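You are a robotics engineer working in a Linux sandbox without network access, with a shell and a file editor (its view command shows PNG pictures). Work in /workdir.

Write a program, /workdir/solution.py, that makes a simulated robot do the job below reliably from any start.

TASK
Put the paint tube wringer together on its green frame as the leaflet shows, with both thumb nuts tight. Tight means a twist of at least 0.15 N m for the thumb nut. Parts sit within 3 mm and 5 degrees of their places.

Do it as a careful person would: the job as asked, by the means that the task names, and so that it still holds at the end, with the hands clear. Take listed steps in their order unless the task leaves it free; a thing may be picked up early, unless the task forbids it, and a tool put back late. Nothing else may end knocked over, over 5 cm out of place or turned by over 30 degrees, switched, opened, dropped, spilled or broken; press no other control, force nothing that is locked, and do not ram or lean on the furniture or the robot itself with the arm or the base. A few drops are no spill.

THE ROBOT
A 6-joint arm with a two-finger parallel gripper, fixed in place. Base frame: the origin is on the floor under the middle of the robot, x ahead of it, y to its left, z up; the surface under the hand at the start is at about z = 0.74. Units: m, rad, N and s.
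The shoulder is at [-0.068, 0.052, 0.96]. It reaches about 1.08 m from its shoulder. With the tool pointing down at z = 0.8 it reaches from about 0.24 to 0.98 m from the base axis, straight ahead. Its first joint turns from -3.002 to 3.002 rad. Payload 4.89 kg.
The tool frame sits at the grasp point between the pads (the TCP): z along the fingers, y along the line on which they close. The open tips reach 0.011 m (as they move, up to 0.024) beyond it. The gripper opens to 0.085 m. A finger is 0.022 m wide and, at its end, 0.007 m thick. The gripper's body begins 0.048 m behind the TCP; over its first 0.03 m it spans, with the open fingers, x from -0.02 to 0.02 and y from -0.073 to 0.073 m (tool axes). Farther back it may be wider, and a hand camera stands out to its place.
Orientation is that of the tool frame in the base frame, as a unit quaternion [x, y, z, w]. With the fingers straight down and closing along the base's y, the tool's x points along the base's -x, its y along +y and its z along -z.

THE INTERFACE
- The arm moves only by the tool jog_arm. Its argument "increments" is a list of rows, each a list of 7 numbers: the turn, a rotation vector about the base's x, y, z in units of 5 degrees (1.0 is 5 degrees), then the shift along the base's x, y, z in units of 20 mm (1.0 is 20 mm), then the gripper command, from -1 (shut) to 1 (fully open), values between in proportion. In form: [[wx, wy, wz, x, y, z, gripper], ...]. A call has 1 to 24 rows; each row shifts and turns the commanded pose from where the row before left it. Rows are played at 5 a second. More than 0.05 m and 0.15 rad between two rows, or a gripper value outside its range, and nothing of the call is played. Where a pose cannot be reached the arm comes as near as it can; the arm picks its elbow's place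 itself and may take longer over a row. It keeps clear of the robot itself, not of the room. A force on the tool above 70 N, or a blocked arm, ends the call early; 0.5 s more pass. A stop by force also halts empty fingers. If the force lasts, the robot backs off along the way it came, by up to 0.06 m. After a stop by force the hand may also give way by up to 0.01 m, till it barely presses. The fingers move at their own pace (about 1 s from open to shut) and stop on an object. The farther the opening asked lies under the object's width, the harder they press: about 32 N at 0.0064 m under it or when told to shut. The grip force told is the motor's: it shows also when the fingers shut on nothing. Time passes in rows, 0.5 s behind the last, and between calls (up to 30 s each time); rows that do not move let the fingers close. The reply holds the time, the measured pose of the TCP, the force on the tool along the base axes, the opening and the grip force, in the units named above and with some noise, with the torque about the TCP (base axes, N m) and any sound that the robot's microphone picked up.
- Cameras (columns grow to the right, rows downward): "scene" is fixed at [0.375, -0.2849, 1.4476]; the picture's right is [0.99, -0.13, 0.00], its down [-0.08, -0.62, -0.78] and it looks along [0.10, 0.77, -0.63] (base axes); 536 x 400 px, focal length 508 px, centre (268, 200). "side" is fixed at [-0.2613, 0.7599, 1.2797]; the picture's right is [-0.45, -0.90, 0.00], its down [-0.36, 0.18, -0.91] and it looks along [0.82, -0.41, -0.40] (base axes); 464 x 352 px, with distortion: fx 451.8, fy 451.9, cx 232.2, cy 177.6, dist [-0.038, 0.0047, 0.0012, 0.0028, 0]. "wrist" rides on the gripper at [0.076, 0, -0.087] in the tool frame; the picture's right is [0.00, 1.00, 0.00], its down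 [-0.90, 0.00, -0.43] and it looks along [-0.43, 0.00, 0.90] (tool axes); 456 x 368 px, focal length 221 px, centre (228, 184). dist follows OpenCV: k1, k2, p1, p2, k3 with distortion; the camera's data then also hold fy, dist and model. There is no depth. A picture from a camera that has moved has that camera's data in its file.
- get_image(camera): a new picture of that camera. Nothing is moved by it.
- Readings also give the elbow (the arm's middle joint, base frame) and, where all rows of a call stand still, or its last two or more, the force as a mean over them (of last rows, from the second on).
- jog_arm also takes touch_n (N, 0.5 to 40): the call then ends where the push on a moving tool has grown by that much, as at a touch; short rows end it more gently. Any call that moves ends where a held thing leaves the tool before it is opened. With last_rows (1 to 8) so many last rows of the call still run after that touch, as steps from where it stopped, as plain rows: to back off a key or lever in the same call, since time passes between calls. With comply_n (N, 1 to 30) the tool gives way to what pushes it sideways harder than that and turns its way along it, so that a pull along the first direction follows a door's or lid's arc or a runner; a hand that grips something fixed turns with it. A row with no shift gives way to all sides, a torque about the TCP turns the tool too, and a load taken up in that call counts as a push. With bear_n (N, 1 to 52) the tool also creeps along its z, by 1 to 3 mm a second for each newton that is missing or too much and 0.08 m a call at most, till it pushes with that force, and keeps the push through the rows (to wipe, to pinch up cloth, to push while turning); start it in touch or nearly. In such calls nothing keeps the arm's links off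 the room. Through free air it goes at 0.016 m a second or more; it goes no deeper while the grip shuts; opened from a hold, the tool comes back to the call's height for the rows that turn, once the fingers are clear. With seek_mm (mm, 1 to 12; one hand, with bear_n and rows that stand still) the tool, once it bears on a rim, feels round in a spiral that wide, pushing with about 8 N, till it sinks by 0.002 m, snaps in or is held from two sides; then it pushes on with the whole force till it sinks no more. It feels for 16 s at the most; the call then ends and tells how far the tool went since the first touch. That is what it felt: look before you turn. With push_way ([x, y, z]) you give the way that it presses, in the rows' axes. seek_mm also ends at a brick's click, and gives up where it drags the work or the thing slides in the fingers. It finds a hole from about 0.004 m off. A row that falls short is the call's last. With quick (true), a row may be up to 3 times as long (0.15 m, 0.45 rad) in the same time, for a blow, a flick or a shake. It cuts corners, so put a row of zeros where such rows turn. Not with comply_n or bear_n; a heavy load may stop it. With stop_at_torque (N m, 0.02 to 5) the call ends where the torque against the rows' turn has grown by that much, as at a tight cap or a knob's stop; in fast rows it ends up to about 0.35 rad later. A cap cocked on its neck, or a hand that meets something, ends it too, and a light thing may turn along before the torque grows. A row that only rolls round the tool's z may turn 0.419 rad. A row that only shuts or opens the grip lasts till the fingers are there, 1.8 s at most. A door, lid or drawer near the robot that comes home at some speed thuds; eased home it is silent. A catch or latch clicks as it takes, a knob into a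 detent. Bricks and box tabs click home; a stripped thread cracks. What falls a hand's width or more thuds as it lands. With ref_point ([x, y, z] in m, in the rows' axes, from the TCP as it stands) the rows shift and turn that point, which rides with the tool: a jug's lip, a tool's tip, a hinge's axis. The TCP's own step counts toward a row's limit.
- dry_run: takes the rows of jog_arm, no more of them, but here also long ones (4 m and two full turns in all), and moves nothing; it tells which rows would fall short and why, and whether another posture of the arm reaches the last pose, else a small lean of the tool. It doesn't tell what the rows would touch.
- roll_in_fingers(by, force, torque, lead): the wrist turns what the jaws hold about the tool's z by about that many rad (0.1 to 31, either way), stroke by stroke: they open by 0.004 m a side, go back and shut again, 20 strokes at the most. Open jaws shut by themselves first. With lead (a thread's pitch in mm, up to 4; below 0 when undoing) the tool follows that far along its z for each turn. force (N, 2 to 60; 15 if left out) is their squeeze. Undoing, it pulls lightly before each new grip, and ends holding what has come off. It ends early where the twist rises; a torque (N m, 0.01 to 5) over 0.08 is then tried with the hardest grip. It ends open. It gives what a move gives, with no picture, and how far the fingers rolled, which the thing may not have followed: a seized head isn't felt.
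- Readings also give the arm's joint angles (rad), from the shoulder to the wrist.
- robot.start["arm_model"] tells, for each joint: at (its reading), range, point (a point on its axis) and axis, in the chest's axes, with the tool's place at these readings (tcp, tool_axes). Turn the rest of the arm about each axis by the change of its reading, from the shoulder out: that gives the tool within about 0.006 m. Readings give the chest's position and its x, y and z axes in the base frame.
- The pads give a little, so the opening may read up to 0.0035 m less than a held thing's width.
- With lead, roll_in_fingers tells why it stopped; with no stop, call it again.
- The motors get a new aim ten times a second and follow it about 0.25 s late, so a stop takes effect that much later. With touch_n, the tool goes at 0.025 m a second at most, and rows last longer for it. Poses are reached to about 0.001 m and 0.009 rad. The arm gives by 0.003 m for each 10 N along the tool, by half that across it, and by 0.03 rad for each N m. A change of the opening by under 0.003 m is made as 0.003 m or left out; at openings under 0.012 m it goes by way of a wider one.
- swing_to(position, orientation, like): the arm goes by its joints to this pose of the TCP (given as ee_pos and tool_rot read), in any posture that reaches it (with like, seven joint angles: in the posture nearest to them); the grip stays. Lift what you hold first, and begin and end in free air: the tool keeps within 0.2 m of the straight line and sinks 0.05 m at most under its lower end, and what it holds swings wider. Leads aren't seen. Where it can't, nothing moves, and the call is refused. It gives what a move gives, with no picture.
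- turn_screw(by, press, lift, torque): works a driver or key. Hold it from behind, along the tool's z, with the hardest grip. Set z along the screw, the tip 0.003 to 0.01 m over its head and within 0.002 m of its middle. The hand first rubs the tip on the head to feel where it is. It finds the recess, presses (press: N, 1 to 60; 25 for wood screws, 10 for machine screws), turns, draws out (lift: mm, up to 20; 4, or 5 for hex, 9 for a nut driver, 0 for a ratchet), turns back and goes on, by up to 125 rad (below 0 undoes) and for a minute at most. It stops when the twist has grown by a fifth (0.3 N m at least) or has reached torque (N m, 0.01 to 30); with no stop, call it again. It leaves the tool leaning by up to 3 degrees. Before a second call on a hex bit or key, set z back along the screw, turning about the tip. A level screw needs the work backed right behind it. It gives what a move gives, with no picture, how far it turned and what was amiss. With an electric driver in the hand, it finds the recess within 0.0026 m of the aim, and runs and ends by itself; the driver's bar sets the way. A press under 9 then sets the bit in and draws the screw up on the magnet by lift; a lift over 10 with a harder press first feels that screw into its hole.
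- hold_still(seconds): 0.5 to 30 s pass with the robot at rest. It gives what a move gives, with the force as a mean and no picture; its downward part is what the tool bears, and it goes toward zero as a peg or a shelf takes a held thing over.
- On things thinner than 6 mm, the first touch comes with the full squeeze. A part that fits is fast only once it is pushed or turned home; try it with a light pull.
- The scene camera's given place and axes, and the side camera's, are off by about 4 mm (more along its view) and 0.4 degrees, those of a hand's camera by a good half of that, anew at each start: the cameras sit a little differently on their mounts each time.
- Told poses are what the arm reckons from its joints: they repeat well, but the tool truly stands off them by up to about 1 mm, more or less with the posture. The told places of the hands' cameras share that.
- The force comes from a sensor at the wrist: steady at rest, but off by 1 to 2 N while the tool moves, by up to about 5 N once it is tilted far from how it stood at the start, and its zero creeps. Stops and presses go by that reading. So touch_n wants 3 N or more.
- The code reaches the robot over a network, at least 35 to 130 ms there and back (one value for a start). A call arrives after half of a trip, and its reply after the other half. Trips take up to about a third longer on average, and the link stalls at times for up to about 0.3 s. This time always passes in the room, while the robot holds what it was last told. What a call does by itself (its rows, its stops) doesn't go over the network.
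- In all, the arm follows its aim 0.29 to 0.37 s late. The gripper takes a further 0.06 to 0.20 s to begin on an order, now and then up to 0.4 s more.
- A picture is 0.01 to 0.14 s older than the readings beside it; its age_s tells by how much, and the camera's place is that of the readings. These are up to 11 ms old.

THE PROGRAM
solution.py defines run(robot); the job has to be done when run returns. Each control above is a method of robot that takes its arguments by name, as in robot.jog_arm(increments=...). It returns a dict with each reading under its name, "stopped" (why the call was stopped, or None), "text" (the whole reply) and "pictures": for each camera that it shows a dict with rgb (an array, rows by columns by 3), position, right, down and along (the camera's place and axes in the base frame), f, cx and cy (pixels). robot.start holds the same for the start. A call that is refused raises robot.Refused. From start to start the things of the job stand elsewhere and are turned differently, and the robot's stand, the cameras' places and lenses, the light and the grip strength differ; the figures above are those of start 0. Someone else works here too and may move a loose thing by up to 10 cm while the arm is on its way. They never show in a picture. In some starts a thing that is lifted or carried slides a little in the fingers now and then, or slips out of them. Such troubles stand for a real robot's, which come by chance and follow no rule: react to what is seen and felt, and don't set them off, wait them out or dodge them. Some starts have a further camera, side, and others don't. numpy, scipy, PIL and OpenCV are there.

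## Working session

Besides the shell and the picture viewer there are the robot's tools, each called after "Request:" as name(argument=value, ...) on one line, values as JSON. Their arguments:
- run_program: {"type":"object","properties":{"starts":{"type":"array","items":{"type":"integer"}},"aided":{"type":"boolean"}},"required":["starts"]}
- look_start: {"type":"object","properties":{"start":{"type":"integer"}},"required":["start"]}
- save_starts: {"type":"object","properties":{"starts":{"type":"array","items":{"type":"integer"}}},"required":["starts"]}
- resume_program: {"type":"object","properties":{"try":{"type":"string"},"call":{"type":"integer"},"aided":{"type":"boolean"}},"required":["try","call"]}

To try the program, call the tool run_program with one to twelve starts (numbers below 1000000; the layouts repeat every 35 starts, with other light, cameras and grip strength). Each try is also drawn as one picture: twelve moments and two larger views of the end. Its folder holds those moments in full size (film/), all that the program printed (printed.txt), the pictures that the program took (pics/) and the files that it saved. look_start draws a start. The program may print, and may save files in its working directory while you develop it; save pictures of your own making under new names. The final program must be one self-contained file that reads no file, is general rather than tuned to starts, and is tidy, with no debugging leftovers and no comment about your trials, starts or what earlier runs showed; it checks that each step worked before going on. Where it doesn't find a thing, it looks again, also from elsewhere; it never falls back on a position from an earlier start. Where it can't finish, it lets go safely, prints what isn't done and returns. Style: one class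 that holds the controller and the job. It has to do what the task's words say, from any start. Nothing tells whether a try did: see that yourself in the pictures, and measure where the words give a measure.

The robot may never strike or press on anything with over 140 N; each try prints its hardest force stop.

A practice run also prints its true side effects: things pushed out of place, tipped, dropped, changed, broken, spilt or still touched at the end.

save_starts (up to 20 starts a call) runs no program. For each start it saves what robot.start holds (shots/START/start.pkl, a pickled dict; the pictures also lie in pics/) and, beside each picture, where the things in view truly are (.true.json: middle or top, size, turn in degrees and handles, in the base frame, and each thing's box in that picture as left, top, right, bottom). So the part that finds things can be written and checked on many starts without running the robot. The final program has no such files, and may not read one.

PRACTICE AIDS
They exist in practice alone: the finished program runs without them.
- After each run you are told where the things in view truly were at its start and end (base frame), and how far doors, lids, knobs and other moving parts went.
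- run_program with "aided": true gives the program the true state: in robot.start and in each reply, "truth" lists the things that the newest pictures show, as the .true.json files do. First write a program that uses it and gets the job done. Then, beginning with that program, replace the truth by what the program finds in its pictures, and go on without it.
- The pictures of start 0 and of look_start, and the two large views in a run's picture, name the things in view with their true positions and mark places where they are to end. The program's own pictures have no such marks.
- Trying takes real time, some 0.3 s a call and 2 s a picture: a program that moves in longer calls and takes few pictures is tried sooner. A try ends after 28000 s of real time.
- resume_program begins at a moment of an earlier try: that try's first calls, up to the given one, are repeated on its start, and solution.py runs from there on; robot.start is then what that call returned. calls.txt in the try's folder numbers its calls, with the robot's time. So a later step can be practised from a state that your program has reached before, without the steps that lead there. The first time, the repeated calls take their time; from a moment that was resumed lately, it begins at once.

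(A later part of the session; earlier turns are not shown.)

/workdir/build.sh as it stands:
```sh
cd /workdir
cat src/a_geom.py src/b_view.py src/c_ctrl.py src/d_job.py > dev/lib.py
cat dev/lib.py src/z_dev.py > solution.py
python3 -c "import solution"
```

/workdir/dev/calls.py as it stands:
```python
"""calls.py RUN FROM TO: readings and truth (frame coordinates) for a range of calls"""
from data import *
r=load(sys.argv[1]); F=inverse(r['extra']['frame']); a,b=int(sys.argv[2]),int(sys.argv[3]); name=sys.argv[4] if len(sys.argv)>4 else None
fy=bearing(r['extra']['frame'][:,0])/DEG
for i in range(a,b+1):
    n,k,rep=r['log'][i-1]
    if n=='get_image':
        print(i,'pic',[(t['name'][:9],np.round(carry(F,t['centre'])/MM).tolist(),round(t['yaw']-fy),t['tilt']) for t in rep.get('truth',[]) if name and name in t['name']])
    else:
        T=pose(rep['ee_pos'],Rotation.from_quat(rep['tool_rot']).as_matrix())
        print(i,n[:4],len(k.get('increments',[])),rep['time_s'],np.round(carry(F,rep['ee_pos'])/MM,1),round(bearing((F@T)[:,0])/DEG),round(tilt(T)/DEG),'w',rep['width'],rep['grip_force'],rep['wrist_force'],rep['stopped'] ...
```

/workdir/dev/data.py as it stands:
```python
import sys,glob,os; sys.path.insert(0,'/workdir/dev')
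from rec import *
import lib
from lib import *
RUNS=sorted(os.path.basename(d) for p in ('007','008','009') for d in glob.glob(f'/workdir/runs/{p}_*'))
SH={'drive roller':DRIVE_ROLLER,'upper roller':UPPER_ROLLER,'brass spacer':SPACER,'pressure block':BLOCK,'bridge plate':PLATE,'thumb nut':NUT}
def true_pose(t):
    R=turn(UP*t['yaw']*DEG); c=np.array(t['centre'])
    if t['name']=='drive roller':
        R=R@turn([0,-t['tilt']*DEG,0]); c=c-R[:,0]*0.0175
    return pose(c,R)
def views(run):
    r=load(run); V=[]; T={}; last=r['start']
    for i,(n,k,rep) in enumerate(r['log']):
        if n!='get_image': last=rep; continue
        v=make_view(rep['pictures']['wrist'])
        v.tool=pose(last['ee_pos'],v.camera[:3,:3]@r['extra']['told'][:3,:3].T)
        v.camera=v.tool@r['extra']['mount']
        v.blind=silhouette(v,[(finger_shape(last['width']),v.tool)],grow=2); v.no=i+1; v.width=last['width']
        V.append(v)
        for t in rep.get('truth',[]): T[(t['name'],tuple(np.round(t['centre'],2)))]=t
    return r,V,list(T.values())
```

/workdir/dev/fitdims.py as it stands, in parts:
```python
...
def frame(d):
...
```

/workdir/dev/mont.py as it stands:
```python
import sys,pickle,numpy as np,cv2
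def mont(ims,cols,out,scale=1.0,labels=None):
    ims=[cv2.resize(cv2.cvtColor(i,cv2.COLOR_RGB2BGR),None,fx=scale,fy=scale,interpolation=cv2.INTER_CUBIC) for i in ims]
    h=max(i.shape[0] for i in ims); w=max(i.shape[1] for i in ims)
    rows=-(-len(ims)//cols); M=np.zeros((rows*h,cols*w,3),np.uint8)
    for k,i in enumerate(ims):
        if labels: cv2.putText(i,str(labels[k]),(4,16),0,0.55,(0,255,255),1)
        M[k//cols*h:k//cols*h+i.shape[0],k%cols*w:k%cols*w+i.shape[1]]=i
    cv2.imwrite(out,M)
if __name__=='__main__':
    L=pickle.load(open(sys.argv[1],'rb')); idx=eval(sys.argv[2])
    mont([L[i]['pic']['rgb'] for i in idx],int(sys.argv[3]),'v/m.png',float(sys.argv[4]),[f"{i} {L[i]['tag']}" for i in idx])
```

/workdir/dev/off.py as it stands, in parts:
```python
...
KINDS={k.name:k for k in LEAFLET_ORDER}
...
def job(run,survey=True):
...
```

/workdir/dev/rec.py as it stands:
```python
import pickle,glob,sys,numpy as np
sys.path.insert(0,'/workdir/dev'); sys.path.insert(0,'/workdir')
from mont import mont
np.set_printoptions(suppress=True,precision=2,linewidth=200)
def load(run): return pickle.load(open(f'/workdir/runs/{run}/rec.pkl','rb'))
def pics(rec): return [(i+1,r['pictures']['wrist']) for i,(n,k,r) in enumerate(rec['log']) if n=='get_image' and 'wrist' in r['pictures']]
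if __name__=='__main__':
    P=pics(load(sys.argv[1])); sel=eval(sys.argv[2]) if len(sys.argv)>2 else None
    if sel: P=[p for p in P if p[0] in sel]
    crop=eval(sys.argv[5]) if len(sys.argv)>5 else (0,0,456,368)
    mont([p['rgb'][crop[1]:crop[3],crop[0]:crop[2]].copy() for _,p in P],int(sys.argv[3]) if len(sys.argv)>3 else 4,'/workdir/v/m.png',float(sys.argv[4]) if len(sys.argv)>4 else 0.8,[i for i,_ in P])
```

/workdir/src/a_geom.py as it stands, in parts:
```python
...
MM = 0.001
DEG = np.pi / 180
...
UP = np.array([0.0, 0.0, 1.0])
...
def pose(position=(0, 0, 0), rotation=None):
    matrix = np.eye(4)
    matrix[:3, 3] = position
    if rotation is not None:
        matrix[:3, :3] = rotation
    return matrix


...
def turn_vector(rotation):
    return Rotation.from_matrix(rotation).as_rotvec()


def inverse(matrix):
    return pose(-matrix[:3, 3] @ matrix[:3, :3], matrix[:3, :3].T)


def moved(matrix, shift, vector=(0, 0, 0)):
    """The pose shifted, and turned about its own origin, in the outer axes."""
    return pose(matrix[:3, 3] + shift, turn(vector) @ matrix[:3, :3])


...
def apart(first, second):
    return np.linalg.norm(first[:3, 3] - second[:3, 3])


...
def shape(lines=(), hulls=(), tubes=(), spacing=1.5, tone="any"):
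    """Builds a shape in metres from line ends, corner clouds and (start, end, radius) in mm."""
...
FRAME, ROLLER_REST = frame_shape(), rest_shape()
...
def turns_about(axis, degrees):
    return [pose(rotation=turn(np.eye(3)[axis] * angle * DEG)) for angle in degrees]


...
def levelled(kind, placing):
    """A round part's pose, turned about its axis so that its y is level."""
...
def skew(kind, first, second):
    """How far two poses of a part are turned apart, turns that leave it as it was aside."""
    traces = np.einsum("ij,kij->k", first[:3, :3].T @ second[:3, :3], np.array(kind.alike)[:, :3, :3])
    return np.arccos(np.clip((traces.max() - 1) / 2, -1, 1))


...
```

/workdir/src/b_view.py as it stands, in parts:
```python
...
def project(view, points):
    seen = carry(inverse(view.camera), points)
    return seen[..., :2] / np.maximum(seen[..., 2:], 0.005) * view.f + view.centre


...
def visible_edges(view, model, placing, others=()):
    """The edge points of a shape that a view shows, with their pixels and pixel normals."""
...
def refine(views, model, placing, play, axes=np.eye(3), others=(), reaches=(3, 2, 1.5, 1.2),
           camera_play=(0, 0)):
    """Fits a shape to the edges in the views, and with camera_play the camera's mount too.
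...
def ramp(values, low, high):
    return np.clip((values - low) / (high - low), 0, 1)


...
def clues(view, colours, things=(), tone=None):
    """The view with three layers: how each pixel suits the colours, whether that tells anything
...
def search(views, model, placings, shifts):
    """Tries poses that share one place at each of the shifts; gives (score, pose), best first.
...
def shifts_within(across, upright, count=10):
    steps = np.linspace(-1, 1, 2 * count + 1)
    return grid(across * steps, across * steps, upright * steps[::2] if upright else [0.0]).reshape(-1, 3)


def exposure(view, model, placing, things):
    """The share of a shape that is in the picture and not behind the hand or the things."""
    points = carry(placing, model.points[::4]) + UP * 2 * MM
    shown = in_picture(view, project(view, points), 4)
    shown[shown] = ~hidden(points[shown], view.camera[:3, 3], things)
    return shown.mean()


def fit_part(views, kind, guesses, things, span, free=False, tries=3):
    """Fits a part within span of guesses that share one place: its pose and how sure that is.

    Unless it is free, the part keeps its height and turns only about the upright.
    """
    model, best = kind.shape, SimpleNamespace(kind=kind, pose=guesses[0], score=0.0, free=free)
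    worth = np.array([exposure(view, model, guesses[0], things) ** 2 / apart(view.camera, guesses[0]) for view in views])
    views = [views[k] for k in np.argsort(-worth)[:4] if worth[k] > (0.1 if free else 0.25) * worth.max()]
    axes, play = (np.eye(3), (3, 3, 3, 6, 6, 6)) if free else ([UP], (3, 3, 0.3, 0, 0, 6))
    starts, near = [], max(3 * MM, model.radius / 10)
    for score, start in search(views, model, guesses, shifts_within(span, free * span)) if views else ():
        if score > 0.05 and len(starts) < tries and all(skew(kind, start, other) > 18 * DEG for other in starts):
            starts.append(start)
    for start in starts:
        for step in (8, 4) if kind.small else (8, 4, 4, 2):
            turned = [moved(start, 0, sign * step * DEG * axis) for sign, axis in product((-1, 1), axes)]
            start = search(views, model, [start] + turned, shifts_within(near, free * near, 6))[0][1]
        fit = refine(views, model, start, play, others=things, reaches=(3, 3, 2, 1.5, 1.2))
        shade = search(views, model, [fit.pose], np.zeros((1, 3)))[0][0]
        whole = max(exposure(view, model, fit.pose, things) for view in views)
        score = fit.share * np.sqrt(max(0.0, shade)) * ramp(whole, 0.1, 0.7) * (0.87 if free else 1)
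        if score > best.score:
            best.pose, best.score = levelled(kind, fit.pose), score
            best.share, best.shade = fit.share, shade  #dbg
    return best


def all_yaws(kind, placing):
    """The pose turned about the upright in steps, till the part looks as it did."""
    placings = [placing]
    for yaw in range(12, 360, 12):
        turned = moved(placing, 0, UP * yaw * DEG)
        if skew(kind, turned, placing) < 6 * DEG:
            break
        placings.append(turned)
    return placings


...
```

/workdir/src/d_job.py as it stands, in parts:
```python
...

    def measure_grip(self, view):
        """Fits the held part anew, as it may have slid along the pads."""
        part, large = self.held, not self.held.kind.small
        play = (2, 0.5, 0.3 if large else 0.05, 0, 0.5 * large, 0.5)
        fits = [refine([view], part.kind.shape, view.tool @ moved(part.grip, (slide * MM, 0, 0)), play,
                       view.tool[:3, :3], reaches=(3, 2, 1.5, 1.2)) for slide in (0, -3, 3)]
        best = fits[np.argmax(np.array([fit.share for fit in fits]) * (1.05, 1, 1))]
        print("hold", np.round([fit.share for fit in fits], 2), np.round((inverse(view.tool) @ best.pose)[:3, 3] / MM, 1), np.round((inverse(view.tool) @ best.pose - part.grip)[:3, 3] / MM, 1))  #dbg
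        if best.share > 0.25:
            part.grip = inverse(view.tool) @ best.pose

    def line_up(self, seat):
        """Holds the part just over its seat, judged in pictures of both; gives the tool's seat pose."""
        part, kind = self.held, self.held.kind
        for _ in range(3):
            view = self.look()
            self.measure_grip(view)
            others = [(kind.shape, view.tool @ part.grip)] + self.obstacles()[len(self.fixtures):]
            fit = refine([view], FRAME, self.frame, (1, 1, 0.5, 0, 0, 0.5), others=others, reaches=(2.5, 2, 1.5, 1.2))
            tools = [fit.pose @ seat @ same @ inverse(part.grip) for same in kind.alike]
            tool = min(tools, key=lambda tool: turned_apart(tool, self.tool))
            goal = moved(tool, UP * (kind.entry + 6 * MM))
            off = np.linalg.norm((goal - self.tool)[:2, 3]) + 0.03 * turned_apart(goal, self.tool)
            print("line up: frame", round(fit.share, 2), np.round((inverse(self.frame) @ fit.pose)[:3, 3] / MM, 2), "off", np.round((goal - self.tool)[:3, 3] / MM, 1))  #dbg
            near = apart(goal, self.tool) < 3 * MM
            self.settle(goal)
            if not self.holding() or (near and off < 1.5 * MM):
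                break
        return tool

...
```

```bash
cd /workdir/dev; sed -n 14,36p ../runs/018_start23/notes.txt | cut -c1-200; python3 calls.py 018_start23 34 90 drive; python3 rec.py 018_start23 "[36,43,45,53,61,63]" 3 1.0
```

```text
[35]    fits drive roller [0.6  0.53]
[35] inspect drive roller [ 316. -115.   16.] 0.6
[35] measured drive roller [ 316.  -114.7   15.4] x[ 0.09 -0.99  0.07] z[-0.01  0.07  1.  ] measured  | err [-0.9  0.  -0.6] yaw 0 tilt 12 vs 3,3 0.6 0.7 0.73
[35] grip drive roller 6 tilt 1 regrips 0 gap 13.3 width 0.027
[37] sight drive roller 0.53 [0.1 0.3 0. ] 0
[39] down [-0.3  0.3  1. ] [0.1, 0.0, 0.8]
[40] closed 0.0265 37.6 [0.1, -0.1, 0.4]
[44] hold [0.4  0.37 0.45] [-3.   0.3 15.5] [2.9 0.3 0. ]
[44] line up: frame 0.92 [-0.14 -0.01  0.09] off [ -2.8   2.3 -41.9]
[46] hold [0.46 0.36 0.37] [-3.4  0.1 15.5] [-0.4 -0.2 -0. ]
[46] line up: frame 0.79 [ 0.03  0.12 -0.05] off [ 0.4 -0.4 -0.1]
[50] insert drive roller 0 short 7.4 [-0.5  0.2] [0.6, 0.1, 1.3] [-0.03, 0.06, 0.01]
[52] hold [0.31 0.3  0.36] [-0.7 -0.1 15.5] [ 2.7 -0.2  0. ]
[52] line up: frame 0.81 [-0.02 -0.11 -0.21] off [-1.3  1.1  0.3]
[54] hold [0.37 0.37 0.36] [-0.6 -0.2 15.6] [ 0.1 -0.1  0. ]
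[54] line up: frame 0.82 [ 0.17 -0.26 -0.14] off [-0.4 -0.5  0.4]
[58] insert drive roller 1 short 7.1 [-0.9  0.2] [1.3, 0.1, 1.2] [0.03, 0.02, -0.02]
[60] hold [0.37 0.36 0.33] [-0.9 -0.3 15.6] [-0.3 -0.1  0. ]
[60] line up: frame 0.85 [ 0.06 -0.06 -0.13] off [-1.   1.2 -0. ]
[67] hold [0.39 0.33 0.35] [-1.2 -0.3 15.6] [-0.3 -0.   0. ]
[67] line up: frame 0.81 [-0.13  0.01 -0.17] off [1.  0.2 0.1]
[71] insert drive roller -1 short 7.1 [-2.   1.8] [3.8, -1.6, 1.4] [0.05, 0.01, -0.24]
[73] parking 0 0 1
34 jog_ 14 97.8 [ 316.1 -120.7  155. ] -122 10 w 0.0853 0.0 [1.0, -0.1, 0.5]  
35 pic [('drive rol', [318.0, -131.0, 17.0], -85, 12)]
36 jog_ 8 117.2 [ 316.4 -121.9   87.8] -85 1 w 0.0432 0.0 [0.5, 0.4, 0.2]  
37 pic [('drive rol', [318.0, -131.0, 17.0], -85, 12)]
38 jog_ 4 119.0 [ 316.3 -121.7   66.8] -85 1 w 0.0432 0.0 [0.3, 0.0, 0.5]  
39 jog_ 9 121.5 [ 316.8 -120.7   30.8] -85 1 w 0.0432 0.1 [0.1, 0.0, 0.8]  
40 jog_ 2 123.2 [ 316.8 -120.7   30.8] -85 1 w 0.0265 37.6 [0.1, -0.1, 0.4]  
41 jog_ 4 124.8 [ 316.6 -120.8   51. ] -85 1 w 0.0265 36.7 [0.2, 0.5, -1.7]  
42 jog_ 6 126.7 [ 316.3 -121.5   86.9] -85 1 w 0.0265 36.5 [0.1, 0.6, -1.7]  
43 jog_ 20 131.5 [  8.8   0.6 163.2] 0 5 w 0.0265 37.3 [0.3, 0.0, -1.6]  
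44 pic [('drive rol', [20.0, 1.0, 145.0], 0, 12)]
45 jog_ 7 133.8 [  4.9   0.2 121.3] 0 5 w 0.0265 37.0 [0.1, -0.1, -1.4]  
46 pic [('drive rol', [16.0, 0.0, 104.0], 0, 12)]
47 jog_ 4 135.5 [  5.7   0.3 121. ] 0 4 w 0.0265 36.8 [0.2, 0.1, -0.9]  
48 jog_ 24 141.0 [ 5.6  0.4 73.3] 0 4 w 0.0265 36.7 [0.1, 0.5, -0.8]  
49 jog_ 10 143.3 [ 6.   0.4 64.8] 0 5 w 0.0265 36.8 [-0.2, -0.2, 1.4] stopped in row 8: the force on the tool changed by as much as was asked; the commanded pose now lies on the row's line, as far along as the tool got 
50 jog_ 6 144.7 [ 6.   0.4 64.6] 0 4 w 0.0265 37.2 [0.6, 0.1, 1.3] stopped in row 5: the force on the tool changed by as much as was asked; the commanded pose now lies on the row's line, as far along as the tool got 
51 jog_ 8 147.1 [  5.4  -0.1 121. ] 0 4 w 0.0265 36.5 [0.2, 0.0, -1.6]  
52 pic [('drive rol', [17.0, -0.0, 103.0], 0, 13)]
53 jog_ 4 148.8 [  3.8   0.2 121. ] 1 4 w 0.0265 36.7 [0.3, -0.1, -1.0]  
54 pic [('drive rol', [15.0, 0.0, 103.0], 1, 13)]
55 jog_ 4 150.4 [  4.   -0.6 121.6] 1 4 w 0.0265 36.8 [0.4, 0.0, -1.6]  
56 jog_ 24 156.0 [ 3.7 -0.3 74.2] 0 3 w 0.0265 37.0 [2.2, 2.5, -0.2]  
57 jog_ 10 158.2 [ 4.7  0.  64.5] 1 4 w 0.0265 36.4 [2.0, 0.1, 0.2] stopped in row 8: the force on the tool changed by as much as was asked; the commanded pose now lies on the row's line, as far along as the tool got 
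58 jog_ 6 159.6 [ 4.7  0.  64.5] 0 4 w 0.0265 36.8 [1.3, 0.1, 1.2] stopped in row 4: the force on the tool changed by as much as was asked; the commanded pose now lies on the row's line, as far along as the tool got 
59 jog_ 8 161.9 [  3.6  -0.5 121.4] 1 4 w 0.0265 36.1 [0.3, -0.1, -1.8]  
60 pic [('drive rol', [15.0, 0.0, 103.0], 1, 14)]
61 jog_ 4 163.6 [  2.7  -0.7 121.2] 1 4 w 0.0265 36.9 [0.5, -0.6, -1.3]  
62 jog_ 3 165.0 [  1.5  -0.5 121.2] 1 4 w 0.0265 37.3 [0.2, -0.1, -1.2]  
63 jog_ 3 166.3 [  2.5   0.  121.6] 1 4 w 0.0265 37.4 [0.3, -0.4, -1.3]  
64 jog_ 3 167.6 [  1.5  -0.2 121.3] 1 4 w 0.0265 36.8 [0.4, -0.1, -1.2]  
65 jog_ 3 169.0 [  2.5   0.  121.7] 1 4 w 0.0265 37.2 [0.5, -0.2, -1.5]  
66 jog_ 3 170.3 [  1.6  -1.1 121.2] 1 4 w 0.0265 37.1 [0.3, 0.3, -1.4]  
67 pic [('drive rol', [13.0, -0.0, 103.0], 1, 14)]
68 jog_ 4 172.0 [  2.3   0.  121.2] 1 4 w 0.0265 36.8 [0.4, -0.2, -0.9]  
69 jog_ 24 177.6 [ 3.2 -0.2 74.9] 1 4 w 0.0265 36.9 [3.0, -1.4, 2.7]  
70 jog_ 10 179.8 [ 4.8 -0.1 64.4] 1 4 w 0.0265 36.8 [3.9, -1.4, -0.2] stopped in row 9: the force on the tool changed by as much as was asked; the commanded pose now lies on the row's line, as far along as the tool got 
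71 jog_ 6 181.2 [ 4.8 -0.1 64.4] 1 4 w 0.0265 36.6 [3.8, -1.6, 1.4] stopped in row 4: the force on the tool changed by as much as was asked; the commanded pose now lies on the row's line, as far along as the tool got 
72 jog_ 8 183.6 [  2.4  -0.3 121.3] 1 4 w 0.0265 36.7 [0.1, -0.2, -1.6]  
73 jog_ 7 185.7 [  8.1   0.6 162.8] 0 5 w 0.0265 37.2 [0.6, -0.1, -1.3]  
74 jog_ 18 190.9 [  97.8 -229.    71.1] 0 0 w 0.0265 36.8 [0.2, 0.6, -1.4]  
75 jog_ 16 193.9 [  98.  -229.    42.4] 0 0 w 0.0265 36.3 [0.6, -0.1, -0.5] stopped in row 12: the force on the tool changed by as much as was asked; the commanded pose now lies on the row's line, as far along as the tool got 
76 jog_ 2 195.4 [  98.  -229.    42.4] 0 0 w 0.0405 0.1 [0.8, -0.2, 0.6]  
77 jog_ 8 197.8 [  97.6 -229.    97.5] 0 0 w 0.0405 0.0 [0.3, 0.1, -0.1]  
78 jog_ 24 203.3 [  55.3 -224.1  159.7] 171 5 w 0.0853 0.0 [0.6, 0.3, -0.2]  
79 jog_ 3 204.6 [  55.3 -224.1  159.8] 171 5 w 0.0853 0.0 [0.5, 0.2, 0.0]  
80 pic [('drive rol', [108.0, -229.0, 17.0], 0, 10)]
81 jog_ 14 208.3 [  77.6 -290.2  151.6] -110 14 w 0.0853 0.1 [0.3, 0.6, 0.0]  
82 pic [('drive rol', [108.0, -229.0, 17.0], 0, 10)]
83 jog_ 14 211.9 [ 135.4 -246.7  160.5] -29 5 w 0.0853 0.1 [-0.3, 0.2, -0.1]  
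84 pic [('drive rol', [108.0, -229.0, 17.0], 0, 10)]
85 jog_ 14 215.5 [ 109.4 -201.2  163. ] -109 25 w 0.0853 0.0 [2.0, 0.0, 1.0]  
86 pic [('drive rol', [108.0, -229.0, 17.0], 0, 10)]
87 jog_ 13 248.8 [  98.3 -228.8   87.2] 180 1 w 0.0432 0.0 [0.1, 0.4, 0.6]  
88 pic [('drive rol', [108.0, -229.0, 17.0], 0, 10)]
89 jog_ 4 250.6 [  97.  -229.4   67.4] 180 1 w 0.0432 0.0 [0.4, 0.3, 0.5]  
90 jog_ 9 253.2 [  96.4 -229.1   32.1] 180 1 w 0.0432 0.1 [0.4, 0.1, 0.4]  Traceback (most recent call last):
  File "/workdir/dev/rec.py", line 11, in <module>
    mont([p['rgb'][crop[1]:crop[3],crop[0]:crop[2]].copy() for _,p in P],int(sys.argv[3]) if len(sys.argv)>3 else 4,'/workdir/v/m.png',float(sys.argv[4]) if len(sys.argv)>4 else 0.8,[i for i,_ in P])
    ~~~~^^^^^^^^^^^^^^^^^^^^^^^^^^^^^^^^^^^^^^^^^^^^^^^^^^^^^^^^^^^^^^^^^^^^^^^^^^^^^^^^^^^^^^^^^^^^^^^^^^^^^^^^^^^^^^^^^^^^^^^^^^^^^^^^^^^^^^^^^^^^^^^^^^^^^^^^^^^^^^^^^^^^^^^^^^^^^^^^^^^^^^^^^^^^^^^
  File "/workdir/dev/mont.py", line 4, in mont
    h=max(i.shape[0] for i in ims); w=max(i.shape[1] for i in ims)
ValueError: max() iterable argument is empty
```

View /workdir/v/m.png

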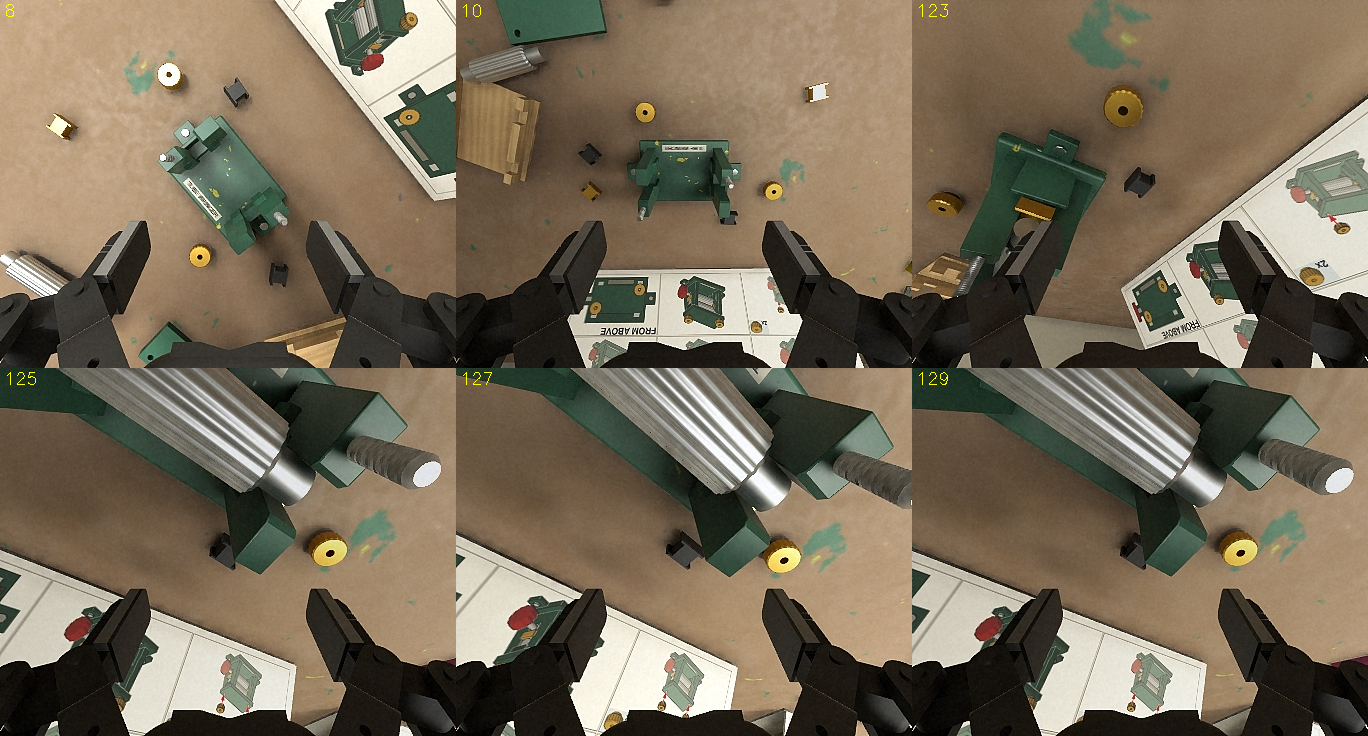

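```bash
cd /workdir/dev; python3 rec.py 018_start23 "[37,44,46,174,250,252]" 3 1.0; python3 calls.py 018_start23 172 178 upper | cut -c1-230;python3 calls.py 018_start23 249 256 upper | cut -c1-230; python3 calls.py 018_start33 125 136 press | cut -c1-230
```

```text
172 pic [('upper rol', [92.0, -25.0, 13.0], -110, 0)]
173 jog_ 23 473.5 [ 62.  -83.6  63.8] 85 51 w 0.0352 0.1 [-0.8, 1.3, 0.0]  
174 pic [('upper rol', [92.0, -25.0, 13.0], -110, 0)]
175 jog_ 4 475.4 [ 69.8 -67.8  50.8] 85 51 w 0.0352 0.1 [-1.4, 1.2, 0.1]  
176 jog_ 9 477.5 [ 76.8 -53.8  38.8] 85 51 w 0.0348 0.1 [0.2, 0.4, 0.2] stopped in row 8: the force on the tool changed by as much as was asked; the commanded pose now lies on the row's line, as far along as the tool got 
177 jog_ 7 479.6 [ 63.6 -82.5  63.2] 85 51 w 0.0352 0.0 [-0.7, 1.0, -0.6]  
178 jog_ 18 484.0 [ 75.4 -25.4 116.9] 176 1 w 0.0853 0.1 [0.0, 0.2, 0.4]  
249 jog_ 10 776.3 [106.3 -50.5  84.2] -111 20 w 0.0352 0.0 [0.4, -0.1, 0.9]  
250 pic [('upper rol', [85.0, -38.0, 13.0], -112, 56)]
251 jog_ 7 779.7 [ 76.6 -78.   80.2] -114 27 w 0.0432 0.0 [-0.6, 0.3, 0.1]  
252 pic [('upper rol', [85.0, -38.0, 13.0], -112, 56)]
253 jog_ 4 781.5 [ 76.9 -67.7  62.3] -114 27 w 0.0432 0.1 [-1.1, 0.3, -0.2]  
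254 jog_ 9 783.8 [ 77.1 -57.3  40.1] -114 27 w 0.0432 0.1 [-1.5, 0.0, -0.9] stopped in row 9: the force on the tool changed by as much as was asked; the commanded pose now lies on the row's line, as far along as the tool got 
255 jog_ 7 786.0 [ 76.2 -77.5  80.6] -114 27 w 0.0432 0.0 [-1.1, 0.4, 0.1]  
256 jog_ 14 789.6 [ 74.9 -38.4 118.2] 177 5 w 0.0853 0.1 [-0.1, 0.1, 0.3]  
125 pic [('pressure ', [61.0, -163.0, 6.0], 180, 0), ('pressure ', [0.0, 109.0, 6.0], 69, 0)]
126 jog_ 15 328.8 [13.9 86.5 82.8] -18 19 w 0.0356 0.1 [0.0, 0.1, 0.3]  
127 pic [('pressure ', [61.0, -163.0, 6.0], 180, 0), ('pressure ', [66.0, 104.0, 6.0], 76, 0)]
128 jog_ 4 330.6 [ 9.2 91.7 64.9] -18 19 w 0.0356 0.2 [0.0, -0.2, 0.0]  
129 jog_ 9 333.1 [  3.9 100.6  31.4] -18 19 w 0.0352 0.0 [0.0, -0.1, 0.8]  
130 jog_ 2 334.8 [  3.9 100.6  31.5] -18 19 w 0.0 18.6 [-0.2, -0.2, 0.5]  
131 jog_ 2 336.5 [  3.9 100.6  31.5] -18 19 w 0.0348 0.0 [0.0, -0.1, 0.6]  
132 jog_ 8 338.8 [13.3 87.1 82.7] -18 19 w 0.0348 0.1 [-0.3, 0.5, -0.8]  
133 jog_ 21 343.8 [-34.6  80.   94.1] -143 19 w 0.0852 0.2 [0.1, -0.8, -0.3]  
134 pic [('pressure ', [61.0, -163.0, 6.0], 180, 0), ('pressure ', [66.0, 104.0, 6.0], 76, 0)]
135 jog_ 12 347.0 [-1.4 72.1 98. ] -93 15 w 0.0852 0.1 [-0.5, -0.7, -0.3]  
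136 pic [('pressure ', [61.0, -163.0, 6.0], 180, 0), ('pressure ', [66.0, 104.0, 6.0], 76, 0)]
```

View /workdir/v/m.png

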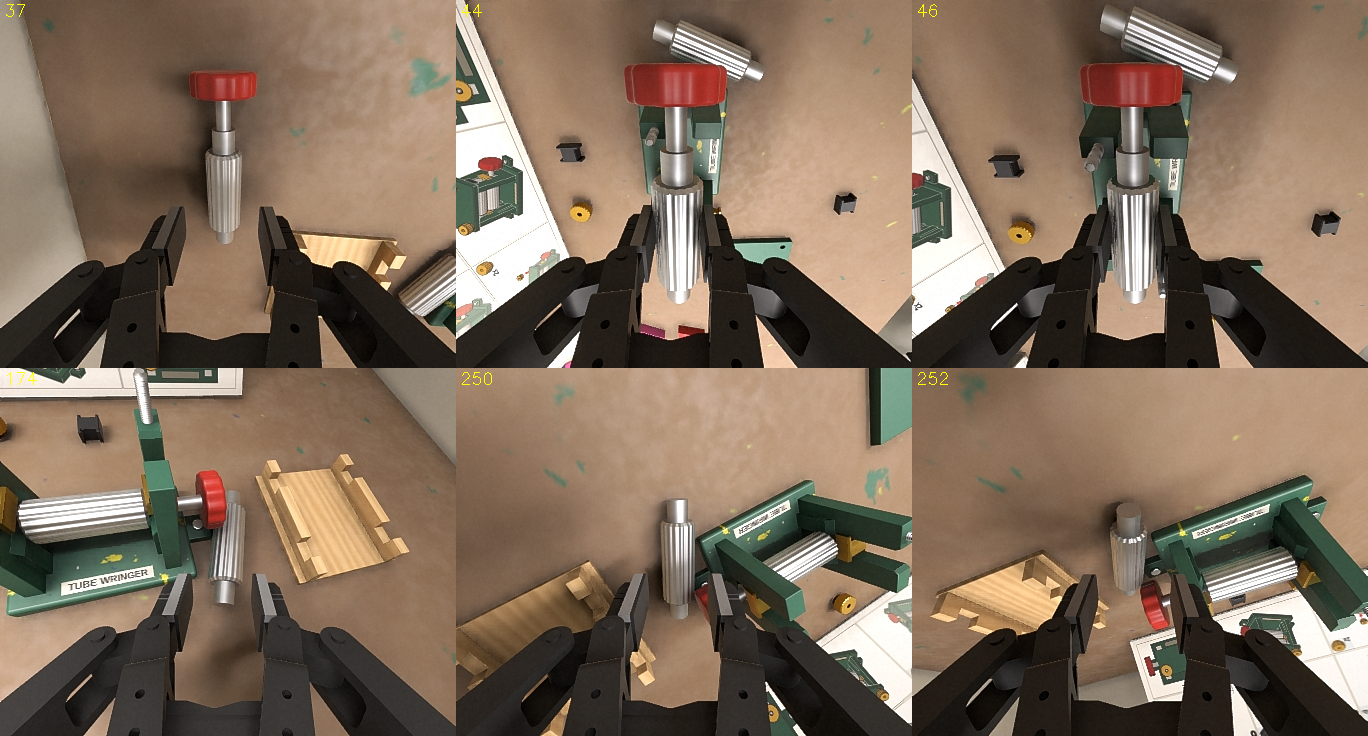

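```bash
cd /workdir/dev; cat > t4.py <<'EOF'
from off import *
def overlay(v,model,P,col,img,sc=3):
    pts,pix,nor=visible_edges(v,model,P)
    for p in pix: cv2.circle(img,tuple(np.int32((p+0.5)*sc)),1,col,-1)
ims=[]
for run,no,name in (('018_start23',250,'upper roller'),('018_start23',252,'upper roller'),('018_start33',103,'upper roller'),('018_start23',174,'upper roller')):
    r,V,T=views(run); v=[v for v in V if v.no==no][0]
    t=[t for t in r['log'][no-1][2]['truth'] if t['name']==name][0]; P=true_pose(t); k=KINDS[name]
    things=[(FRAME,r['extra']['frame'])]
    h=clues(v,k.coats,things,k.shape.tone)
    f=fit_part([h],k,[P],things,6*MM); g=refine([v],k.shape,P,(3,3,0.3,0,0,6),others=things)
    print(round(f.score,2),round(f.share,2),round(f.shade,2),np.round((f.pose-P)[:3,3]/MM,1),'| direct',round(g.share,2),np.round((g.pose-P)[:3,3]/MM,1),round(search([h],k.shape,[g.pose],np.zeros((1,3)))[0][0],2))
    c=np.int32(project(v,P[:3,3])); sc=3
    a=cv2.resize(v.image.astype(np.uint8),None,fx=sc,fy=sc,interpolation=cv2.INTER_CUBIC); b=cv2.resize(np.uint8(np.dstack([h.layers[...,0]]*3)*255),None,fx=sc,fy=sc)
    overlay(v,k.shape,f.pose,(255,0,0),b); overlay(v,k.shape,g.pose,(0,200,0),b)
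    sl=np.s_[(c[1]-70)*sc:(c[1]+70)*sc,(c[0]-50)*sc:(c[0]+50)*sc]
    ims+=[a[sl].copy(),b[sl].copy()]
mont(ims,4,'/workdir/v/m.png',1.0,list(range(8)))
EOF
python3 t4.py
```

```text
0.27 0.35 0.62 [-2.   3.5  0. ] | direct 0.75 [-0.4 -0.   0.1] 0.5
0.28 0.36 0.6 [ 5.4  5.8 -0. ] | direct 0.82 [-0.6 -0.1  0.1] 0.45
0.26 0.32 0.67 [ 3.9  5.7 -0. ] | direct 0.7 [0.6 0.6 0. ] 0.52
0.46 0.56 0.67 [-0.4  0.7  0.1] | direct 0.56 [-0.4  0.7  0.1] 0.67
```

View /workdir/v/m.png

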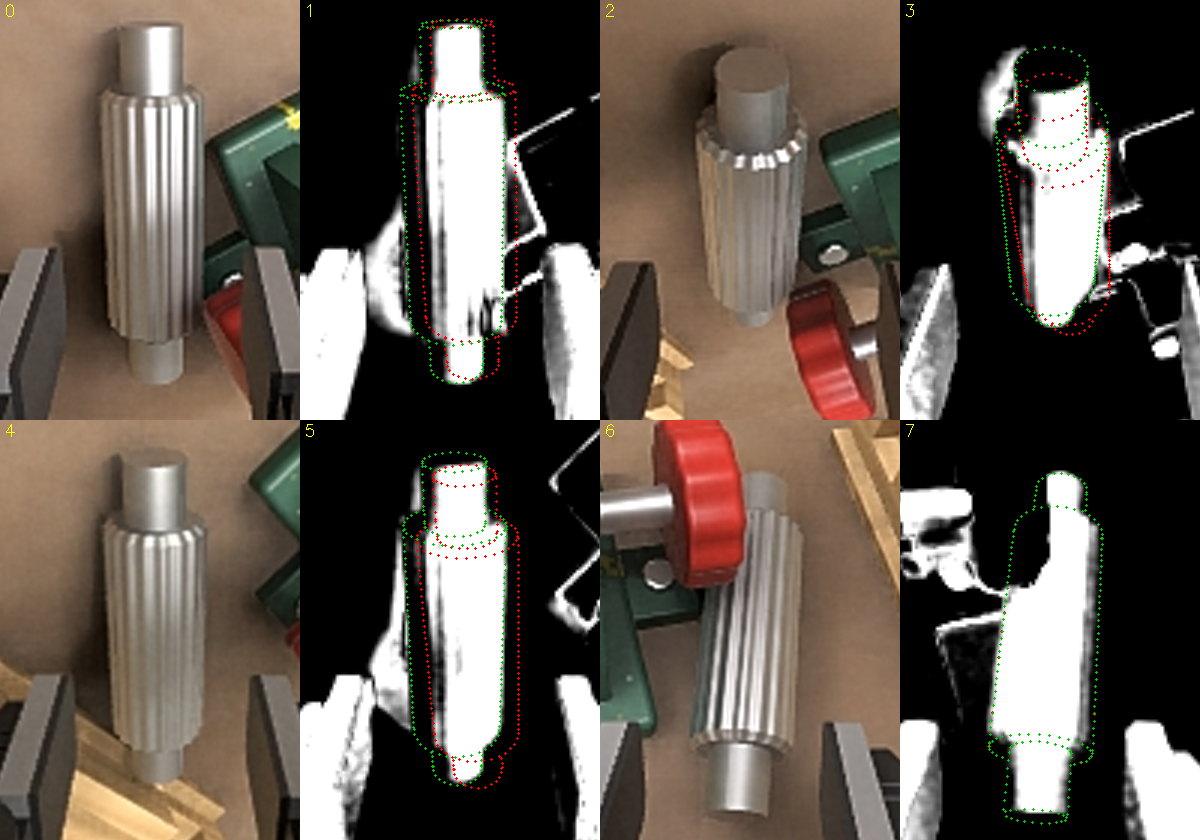

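```bash
cd /workdir && python3 - <<'EOF'
s=open('src/b_view.py').read()
a=s.index('def fit_part('); b=s.index('def all_yaws(')
s=s[:a]+'''def climb(judge, best, hops):
    """Hops from a fit to its neighbours for as long as one of them is judged better."""
    for _ in range(3):
        rival = max((judge(hop(best.pose)) for hop in hops), key=lambda fit: fit.score)
        if rival.score < 1.06 * best.score:
            break
        best = rival
    return best


def hops_along(axes, lengths, angles=()):
    """Small changes of a pose: shifts along its own axes (mm), and turns about its y (degrees)."""
    steps = [pose(np.eye(3)[axis] * sign * length * MM) for axis, length, sign in product(axes, lengths, (-1, 1))]
    return steps + turns_about(1, [sign * angle for angle, sign in product(angles, (-1, 1))])


def fit_part(views, kind, guesses, things, span, free=False, tries=3):
    """Fits a part within span of guesses that share one place: its pose and how sure that is.

    Unless it is free, the part keeps its height and turns only about the upright.
    """
    model, near = kind.shape, max(3 * MM, kind.shape.radius / 10)
    worth = np.array([exposure(view, model, guesses[0], things) ** 2 / apart(view.camera, guesses[0]) for view in views])
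    views = [views[k] for k in np.argsort(-worth)[:4] if worth[k] > (0.1 if free else 0.25) * worth.max()]
    axes, play = (np.eye(3), (3, 3, 3, 6, 6, 6)) if free else ([UP], (3, 3, 0.3, 0, 0, 6))

    def judge(start):
        start = start if free else pose((*start[:2, 3], guesses[0][2, 3]), start[:3, :3])
        fit = refine(views, model, start, play, others=things, reaches=(3, 3, 2, 1.5, 1.2))
        shade = search(views, model, [fit.pose], np.zeros((1, 3)))[0][0]
        whole = max(exposure(view, model, fit.pose, things) for view in views)
        score = fit.share * np.sqrt(max(0.0, shade)) * ramp(whole, 0.1, 0.7) * (0.87 if free else 1)
        return SimpleNamespace(kind=kind, pose=levelled(kind, fit.pose), score=score, free=free,
                               share=fit.share, shade=shade,  #dbg
                               )

    fits, starts = [SimpleNamespace(kind=kind, pose=guesses[0], score=0.0, free=free)], []
    for score, start in search(views, model, guesses, shifts_within(span, free * span)) if views else ():
        if score > 0.05 and len(starts) < tries and all(skew(kind, start, other) > 18 * DEG for other in starts):
            starts.append(start)
    for start in starts:
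        for step in (8, 4) if kind.small else (8, 4, 4, 2):
            turned = [moved(start, 0, sign * step * DEG * axis) for sign, axis in product((-1, 1), axes)]
            start = search(views, model, [start] + turned, shifts_within(near, free * near, 6))[0][1]
        fits.append(judge(start))
    if starts and len(guesses) == 1:
        fits.append(judge(guesses[0]))
    best = max(fits, key=lambda fit: fit.score)
    if best.score > 0.15 and not kind.small:
        best = climb(judge, best, hops_along(range(2 + free), (3, 6), (5,) * free))
    return best


'''+s[b:]
s=s.replace("rival = max((judge(hop(best.pose)) for hop in hops)","rival = max((judge(best.pose @ hop) for hop in hops)")
open('src/b_view.py','w').write(s)
s=open('src/d_job.py').read()
a=s.index('    def measure_grip(self, view):'); b=s.index('    def line_up(self, seat):')
s=s[:a]+'''    def measure_grip(self, view):
        """Fits the held part anew, as it may have slid or turned between the pads."""
        part, large = self.held, not self.held.kind.small
        play = (2, 0.5, 1 if large else 0.05, 0, 2 * large, 0.5)
        own = part.grip[:3, :3].T

        def judge(start):
            fit = refine([view], part.kind.shape, view.tool @ start, play, view.tool[:3, :3])
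            return SimpleNamespace(pose=inverse(view.tool) @ fit.pose, score=fit.share)

        hops = hops_along((0, 2), (3, 6), (4, 8)) if large else hops_along((0,), (3,))
        first = judge(part.grip)
        best = climb(judge, first, [pose(rotation=own) @ hop @ pose(rotation=own.T) for hop in hops])
        print("hold", round(first.score, 2), round(best.score, 2), np.round(best.pose[:3, 3] / MM, 1), np.round((best.pose - part.grip)[:3, 3] / MM, 1), np.round(turn_vector(best.pose[:3, :3] @ part.grip[:3, :3].T) / DEG, 1))  #dbg
        if best.score > 0.25:
            part.grip = best.pose

'''+s[b:]
open('src/d_job.py','w').write(s)
EOF
sh build.sh; cd dev; python3 t4.py; cat inhand.py | head -40
```

```text
0.53 0.74 0.5 [-0.4 -0.1  0.1] | direct 0.75 [-0.4 -0.   0.1] 0.5
0.55 0.82 0.45 [-0.6 -0.1  0.1] | direct 0.82 [-0.6 -0.1  0.1] 0.45
0.5 0.69 0.52 [0.6 0.6 0. ] | direct 0.7 [0.6 0.6 0. ] 0.52
0.46 0.56 0.67 [-0.4  0.7  0.1] | direct 0.56 [-0.4  0.7  0.1] 0.67
from data import *
run=sys.argv[1]; nos=eval(sys.argv[2])
r,V,T=views(run); out=[];lab=[]
for v in V:
    if v.no not in nos: continue
    tr=[t for t in r['log'][v.no-1][2]['truth'] if t['name'] in SH]
    t=min(tr,key=lambda t:np.linalg.norm(t['centre']-v.tool[:3,3])); P=true_pose(t)
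    print(v.no,t['name'],np.round((inverse(v.tool)@P)[:3,3]/MM,1),t['tilt'],round(tilt(v.tool)/DEG,1))
    z=3; im=np.uint8(v.image).copy()
    e=v.blind&~(cv2.erode(np.uint8(v.blind),np.ones((3,3)))>0); im[e]=(255,0,255)
    im=cv2.resize(im,None,fx=z,fy=z,interpolation=cv2.INTER_CUBIC)
    out.append(im[z*130:,z*138:z*318].copy()); lab.append(v.no)
mont(out,4,'../v/m.png',0.8,lab)
```

```bash
cd /workdir/dev; cat > t5.py <<'EOF'
from off import *
import time
lib.print=lambda *a,**k:None
rng=np.random.default_rng(0); res={}
for run in sys.argv[1:]:
    j,r,V=job(run); last=r['start']; force={}
    for i,(n,k,rep) in enumerate(r['log'],1):
        if n=='get_image': force[i]=last['grip_force']
        else: last=rep
    for v in V:
        if force[v.no]<20: continue
        tr=[t for t in r['log'][v.no-1][2].get('truth',[]) if t['name'] in SH]
        t=dict(min(tr,key=lambda t:np.linalg.norm(t['centre']-v.tool[:3,3]))); k=KINDS[t['name']]
        if np.linalg.norm(t['centre']-v.tool[:3,3])>0.04 or np.linalg.norm((t['centre']-j.frame[:3,3])[:2])>0.07: continue
        t['tilt']=0; G=inverse(v.tool)@true_pose(t); G[1,3]=0
        dx=rng.choice([0,-3,3]); da=0 if k.small else rng.choice([0,-6,6])
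        j.held=SimpleNamespace(kind=k,grip=moved(G,(dx*MM,0,0),(0,da*DEG,0)))
        j.measure_grip(v); E=j.held.grip
        e=np.r_[(E-G)[:3,3]/MM,turn_vector(E[:3,:3]@G[:3,:3].T)[1]/DEG]
        res.setdefault(k.name,[]).append(e)
        if np.abs(e[:3]).max()>1.8 or abs(e[3])>2.5: print(run,v.no,k.name,dx,da,np.round(e,1))
for k,e in res.items(): print(k,len(e),'med',np.round(np.median(e,axis=0),1),'sd',np.round(np.std(e,axis=0),1))
EOF
export OMP_NUM_THREADS=1; (python3 t5.py 018_start23 018_start11 018_start27 018_start33 017_start10 > o0.txt 2>&1 &  python3 t5.py 014_start0 014_start1 014_start2 015_start4 015_start5 015_start6 015_start9 > o1.txt 2>&1; wait); cat o0.txt o1.txt
```

```text
018_start23 44 drive roller 3 -6 [ 0.  -0.  -1.9 -4.6]
018_start23 46 drive roller -3 0 [-1.8 -0.  -0.2 -3.6]
018_start23 52 drive roller 0 0 [-0.7 -0.1 -1.4 -8.9]
018_start23 54 drive roller 0 0 [-0.  -0.  -2.6 -9. ]
018_start23 60 drive roller 0 6 [ 0.2  0.1 -4.5 -8.6]
018_start23 67 drive roller -3 6 [4.3 0.  7.3 6.4]
018_start23 95 drive roller -3 -6 [-2.3  0.6  6.4 -5.6]
018_start23 97 drive roller 3 6 [ 2.8  0.  -1.2 -0.1]
018_start23 303 upper roller 3 0 [ 1.4 -0.1 -0.4  3.6]
018_start11 63 drive roller -3 -6 [ 1.6  0.5  0.2 -3.3]
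018_start11 164 upper roller -3 0 [ 1.2 -0.1 -2.1  3.4]
018_start27 45 drive roller 3 0 [ 1.6 -0.1 -1.9  0.7]
018_start27 112 upper roller -3 6 [ 0.3  0.  -0.7  2.6]
018_start33 46 drive roller -3 0 [ 0.8  0.5 -4.4 -0.1]
017_start10 45 drive roller -3 6 [ 1.9 -0.1 -2.7  1.1]
017_start10 66 brass spacer 3 0 [ 1.9 -0.2 -0.  -0. ]
017_start10 114 upper roller -3 -6 [-2.7  0.3  5.6 -4.8]
017_start10 118 upper roller 3 0 [ 0.9 -0.1 -0.9  3.3]
drive roller 16 med [ 1.   0.  -1.3 -1.3] sd [1.6 0.2 3.1 4.1]
brass spacer 23 med [-0.1 -0.1  0.  -0. ] sd [0.7 0.1 0.  0. ]
upper roller 10 med [ 0.7  0.  -0.8  1.1] sd [1.2 0.1 2.  2.6]
pressure block 21 med [-0.3 -0.1  0.  -0. ] sd [0.7 0.1 0.  0. ]
bridge plate 10 med [ 0.4 -0.1 -0.2  0.1] sd [0.2 0.1 0.5 0.1]
thumb nut 20 med [ 0.7 -0.   0.  -0. ] sd [0.5 0.1 0.  0. ]
014_start0 39 drive roller -3 0 [ 1.2  0.  -2.6  0.2]
014_start0 102 upper roller 0 6 [ 0.4 -0.1 -0.   2.8]
014_start0 207 thumb nut 3 0 [ 1.9 -0.  -0.   0. ]
014_start1 35 drive roller -3 6 [ 0.1 -0.3 -4.7 -0.4]
014_start1 43 drive roller -3 0 [ 0.9 -0.2 -4.6 -0.6]
014_start1 100 upper roller 0 6 [ 1.8 -0.1 -1.5  3.2]
014_start1 108 upper roller 0 -6 [ 2.1 -0.1 -3.4  1.3]
014_start2 39 drive roller -3 -6 [ 0.5 -0.1 -2.1  2.2]
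014_start2 74 brass spacer 3 0 [ 2.   0.2 -0.   0. ]
015_start4 41 drive roller 3 6 [ 1.9 -0.   0.   0.1]
015_start4 113 upper roller 0 6 [ 0.9  0.  -2.6  2. ]
015_start5 181 upper roller -3 -6 [ 0.9  0.2 -1.3 -3. ]
015_start5 203 pressure block 3 0 [ 2.2  0.3 -0.  -0. ]
015_start5 290 thumb nut 0 0 [ 3.2  0.1  0.  -0. ]
015_start5 303 thumb nut -3 0 [-3.4  0.  -0.  -0. ]
015_start5 314 thumb nut 3 0 [ 3.3 -0.1 -0.   0. ]
015_start5 327 thumb nut 3 0 [ 5.5  0.1  0.  -0. ]
015_start5 338 thumb nut 0 0 [ 3.2 -0.1 -0.   0. ]
015_start5 349 thumb nut -3 0 [-1.9  0.1 -0.   0. ]
015_start5 356 thumb nut 3 0 [ 5.4  0.1 -0.  -0. ]
015_start5 364 thumb nut 0 0 [-2.1  0.1 -0.   0. ]
015_start5 375 thumb nut 3 0 [ 3.1 -0.  -0.  -0. ]
015_start5 383 thumb nut 3 0 [ 5.7  0.2 -0.   0. ]
015_start5 404 thumb nut 3 0 [ 2.8 -0.1 -0.  -0. ]
015_start5 412 thumb nut 0 0 [ 6.3 -0.1  0.  -0. ]
015_start5 421 thumb nut 3 0 [ 6.6 -0.   0.  -0. ]
015_start5 430 thumb nut 3 0 [8.7 0.1 0.  0. ]
015_start5 438 thumb nut 0 0 [ 3.2  0.1 -0.   0. ]
015_start5 456 thumb nut 0 0 [ 3.3 -0.1 -0.  -0. ]
015_start5 463 thumb nut -3 0 [ 3.6  0.  -0.   0. ]
015_start5 476 thumb nut 3 0 [ 6.  -0.1 -0.  -0. ]
015_start5 481 thumb nut 3 0 [ 6.1  0.  -0.  -0. ]
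015_start5 489 thumb nut -3 0 [-2.   0.1  0.  -0. ]
015_start5 495 thumb nut -3 0 [-2.3  0.1  0.   0. ]
015_start5 544 thumb nut 3 0 [6.  0.1 0.  0. ]
015_start5 550 thumb nut 0 0 [ 6.   0.1 -0.  -0. ]
015_start5 556 thumb nut -3 0 [-3.7  0.  -0.   0. ]
015_start5 577 thumb nut 3 0 [ 5.6 -0.1 -0.  -0. ]
015_start5 599 thumb nut -3 0 [-3.3  0.  -0.  -0. ]
015_start5 607 thumb nut 3 0 [ 5.3  0.2 -0.   0. ]
015_start5 626 thumb nut 3 0 [ 5.8  0.  -0.   0. ]
015_start5 671 thumb nut 3 0 [5.3 0.1 0.  0. ]
015_start5 673 thumb nut 3 0 [ 6.4  0.1 -0.  -0. ]
015_start5 697 thumb nut -3 0 [-2.1  0.1  0.  -0. ]
015_start5 714 thumb nut 3 0 [ 5.9  0.3 -0.  -0. ]
015_start5 731 thumb nut 0 0 [ 5.2  0.3 -0.   0. ]
015_start5 736 thumb nut 3 0 [ 3.2  0.1 -0.  -0. ]
015_start5 766 thumb nut 3 0 [ 2.9 -0.1 -0.  -0. ]
015_start5 774 thumb nut 3 0 [ 5.1  0.1 -0.   0. ]
015_start5 785 thumb nut 3 0 [ 3.1  0.1 -0.   0. ]
015_start5 813 thumb nut 3 0 [ 5.8  0.1 -0.   0. ]
015_start5 818 thumb nut 3 0 [ 5.9  0.1 -0.  -0. ]
015_start5 826 thumb nut 3 0 [5.6 0.1 0.  0. ]
015_start5 837 thumb nut 3 0 [ 6.5  0.   0.  -0. ]
015_start5 841 thumb nut 3 0 [ 5.5  0.2  0.  -0. ]
015_start5 852 thumb nut 3 0 [5.8 0.3 0.  0. ]
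015_start5 861 thumb nut 0 0 [-1.9  0.1 -0.   0. ]
015_start5 867 thumb nut 3 0 [ 6.4 -0.1  0.  -0. ]
015_start5 887 thumb nut 0 0 [ 3.4  0.1  0.  -0. ]
015_start5 895 thumb nut 3 0 [ 3.5  0.2 -0.   0. ]
015_start5 906 thumb nut 3 0 [ 6.3  0.   0.  -0. ]
015_start5 917 thumb nut 3 0 [ 5.5  0.1 -0.  -0. ]
015_start5 928 thumb nut -3 0 [6.  0.2 0.  0. ]
015_start5 930 thumb nut 0 0 [3.5 0.1 0.  0. ]
015_start5 946 thumb nut 3 0 [ 6.2  0.1  0.  -0. ]
015_start5 957 thumb nut -3 0 [-1.9  0.1 -0.  -0. ]
015_start5 965 thumb nut 3 0 [ 5.8 -0.  -0.  -0. ]
015_start5 974 thumb nut -3 0 [5.5 0.2 0.  0. ]
015_start5 982 thumb nut 3 0 [ 6.1  0.   0.  -0. ]
015_start6 35 drive roller 0 -6 [-0.1  0.  -1.6  3.2]
015_start6 171 pressure block 3 0 [ 2. -0. -0.  0.]
015_start6 240 thumb nut 0 0 [ 2.1  0.1  0.  -0. ]
015_start9 38 drive roller 0 0 [ 2.2 -0.1 -0.7  0.1]
015_start9 165 pressure block 3 0 [ 2.3 -0.2 -0.  -0. ]
015_start9 290 thumb nut -3 0 [ 1.9 -0.3  0.   0. ]
drive roller 14 med [ 1.  -0.  -1.   0.2] sd [0.7 0.2 1.5 1.2]
brass spacer 31 med [ 0.2 -0.1  0.  -0. ] sd [0.8 0.2 0.  0. ]
upper roller 14 med [ 0.4 -0.1 -1.   1.1] sd [0.8 0.1 0.9 1.7]
pressure block 43 med [ 0.3 -0.   0.  -0. ] sd [0.8 0.1 0.  0. ]
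bridge plate 14 med [ 0.1 -0.   0.4 -0.1] sd [0.5 0.1 0.4 0.2]
thumb nut 107 med [ 1.4  0.1 -0.  -0. ] sd [3.2 0.1 0.  0. ]
```

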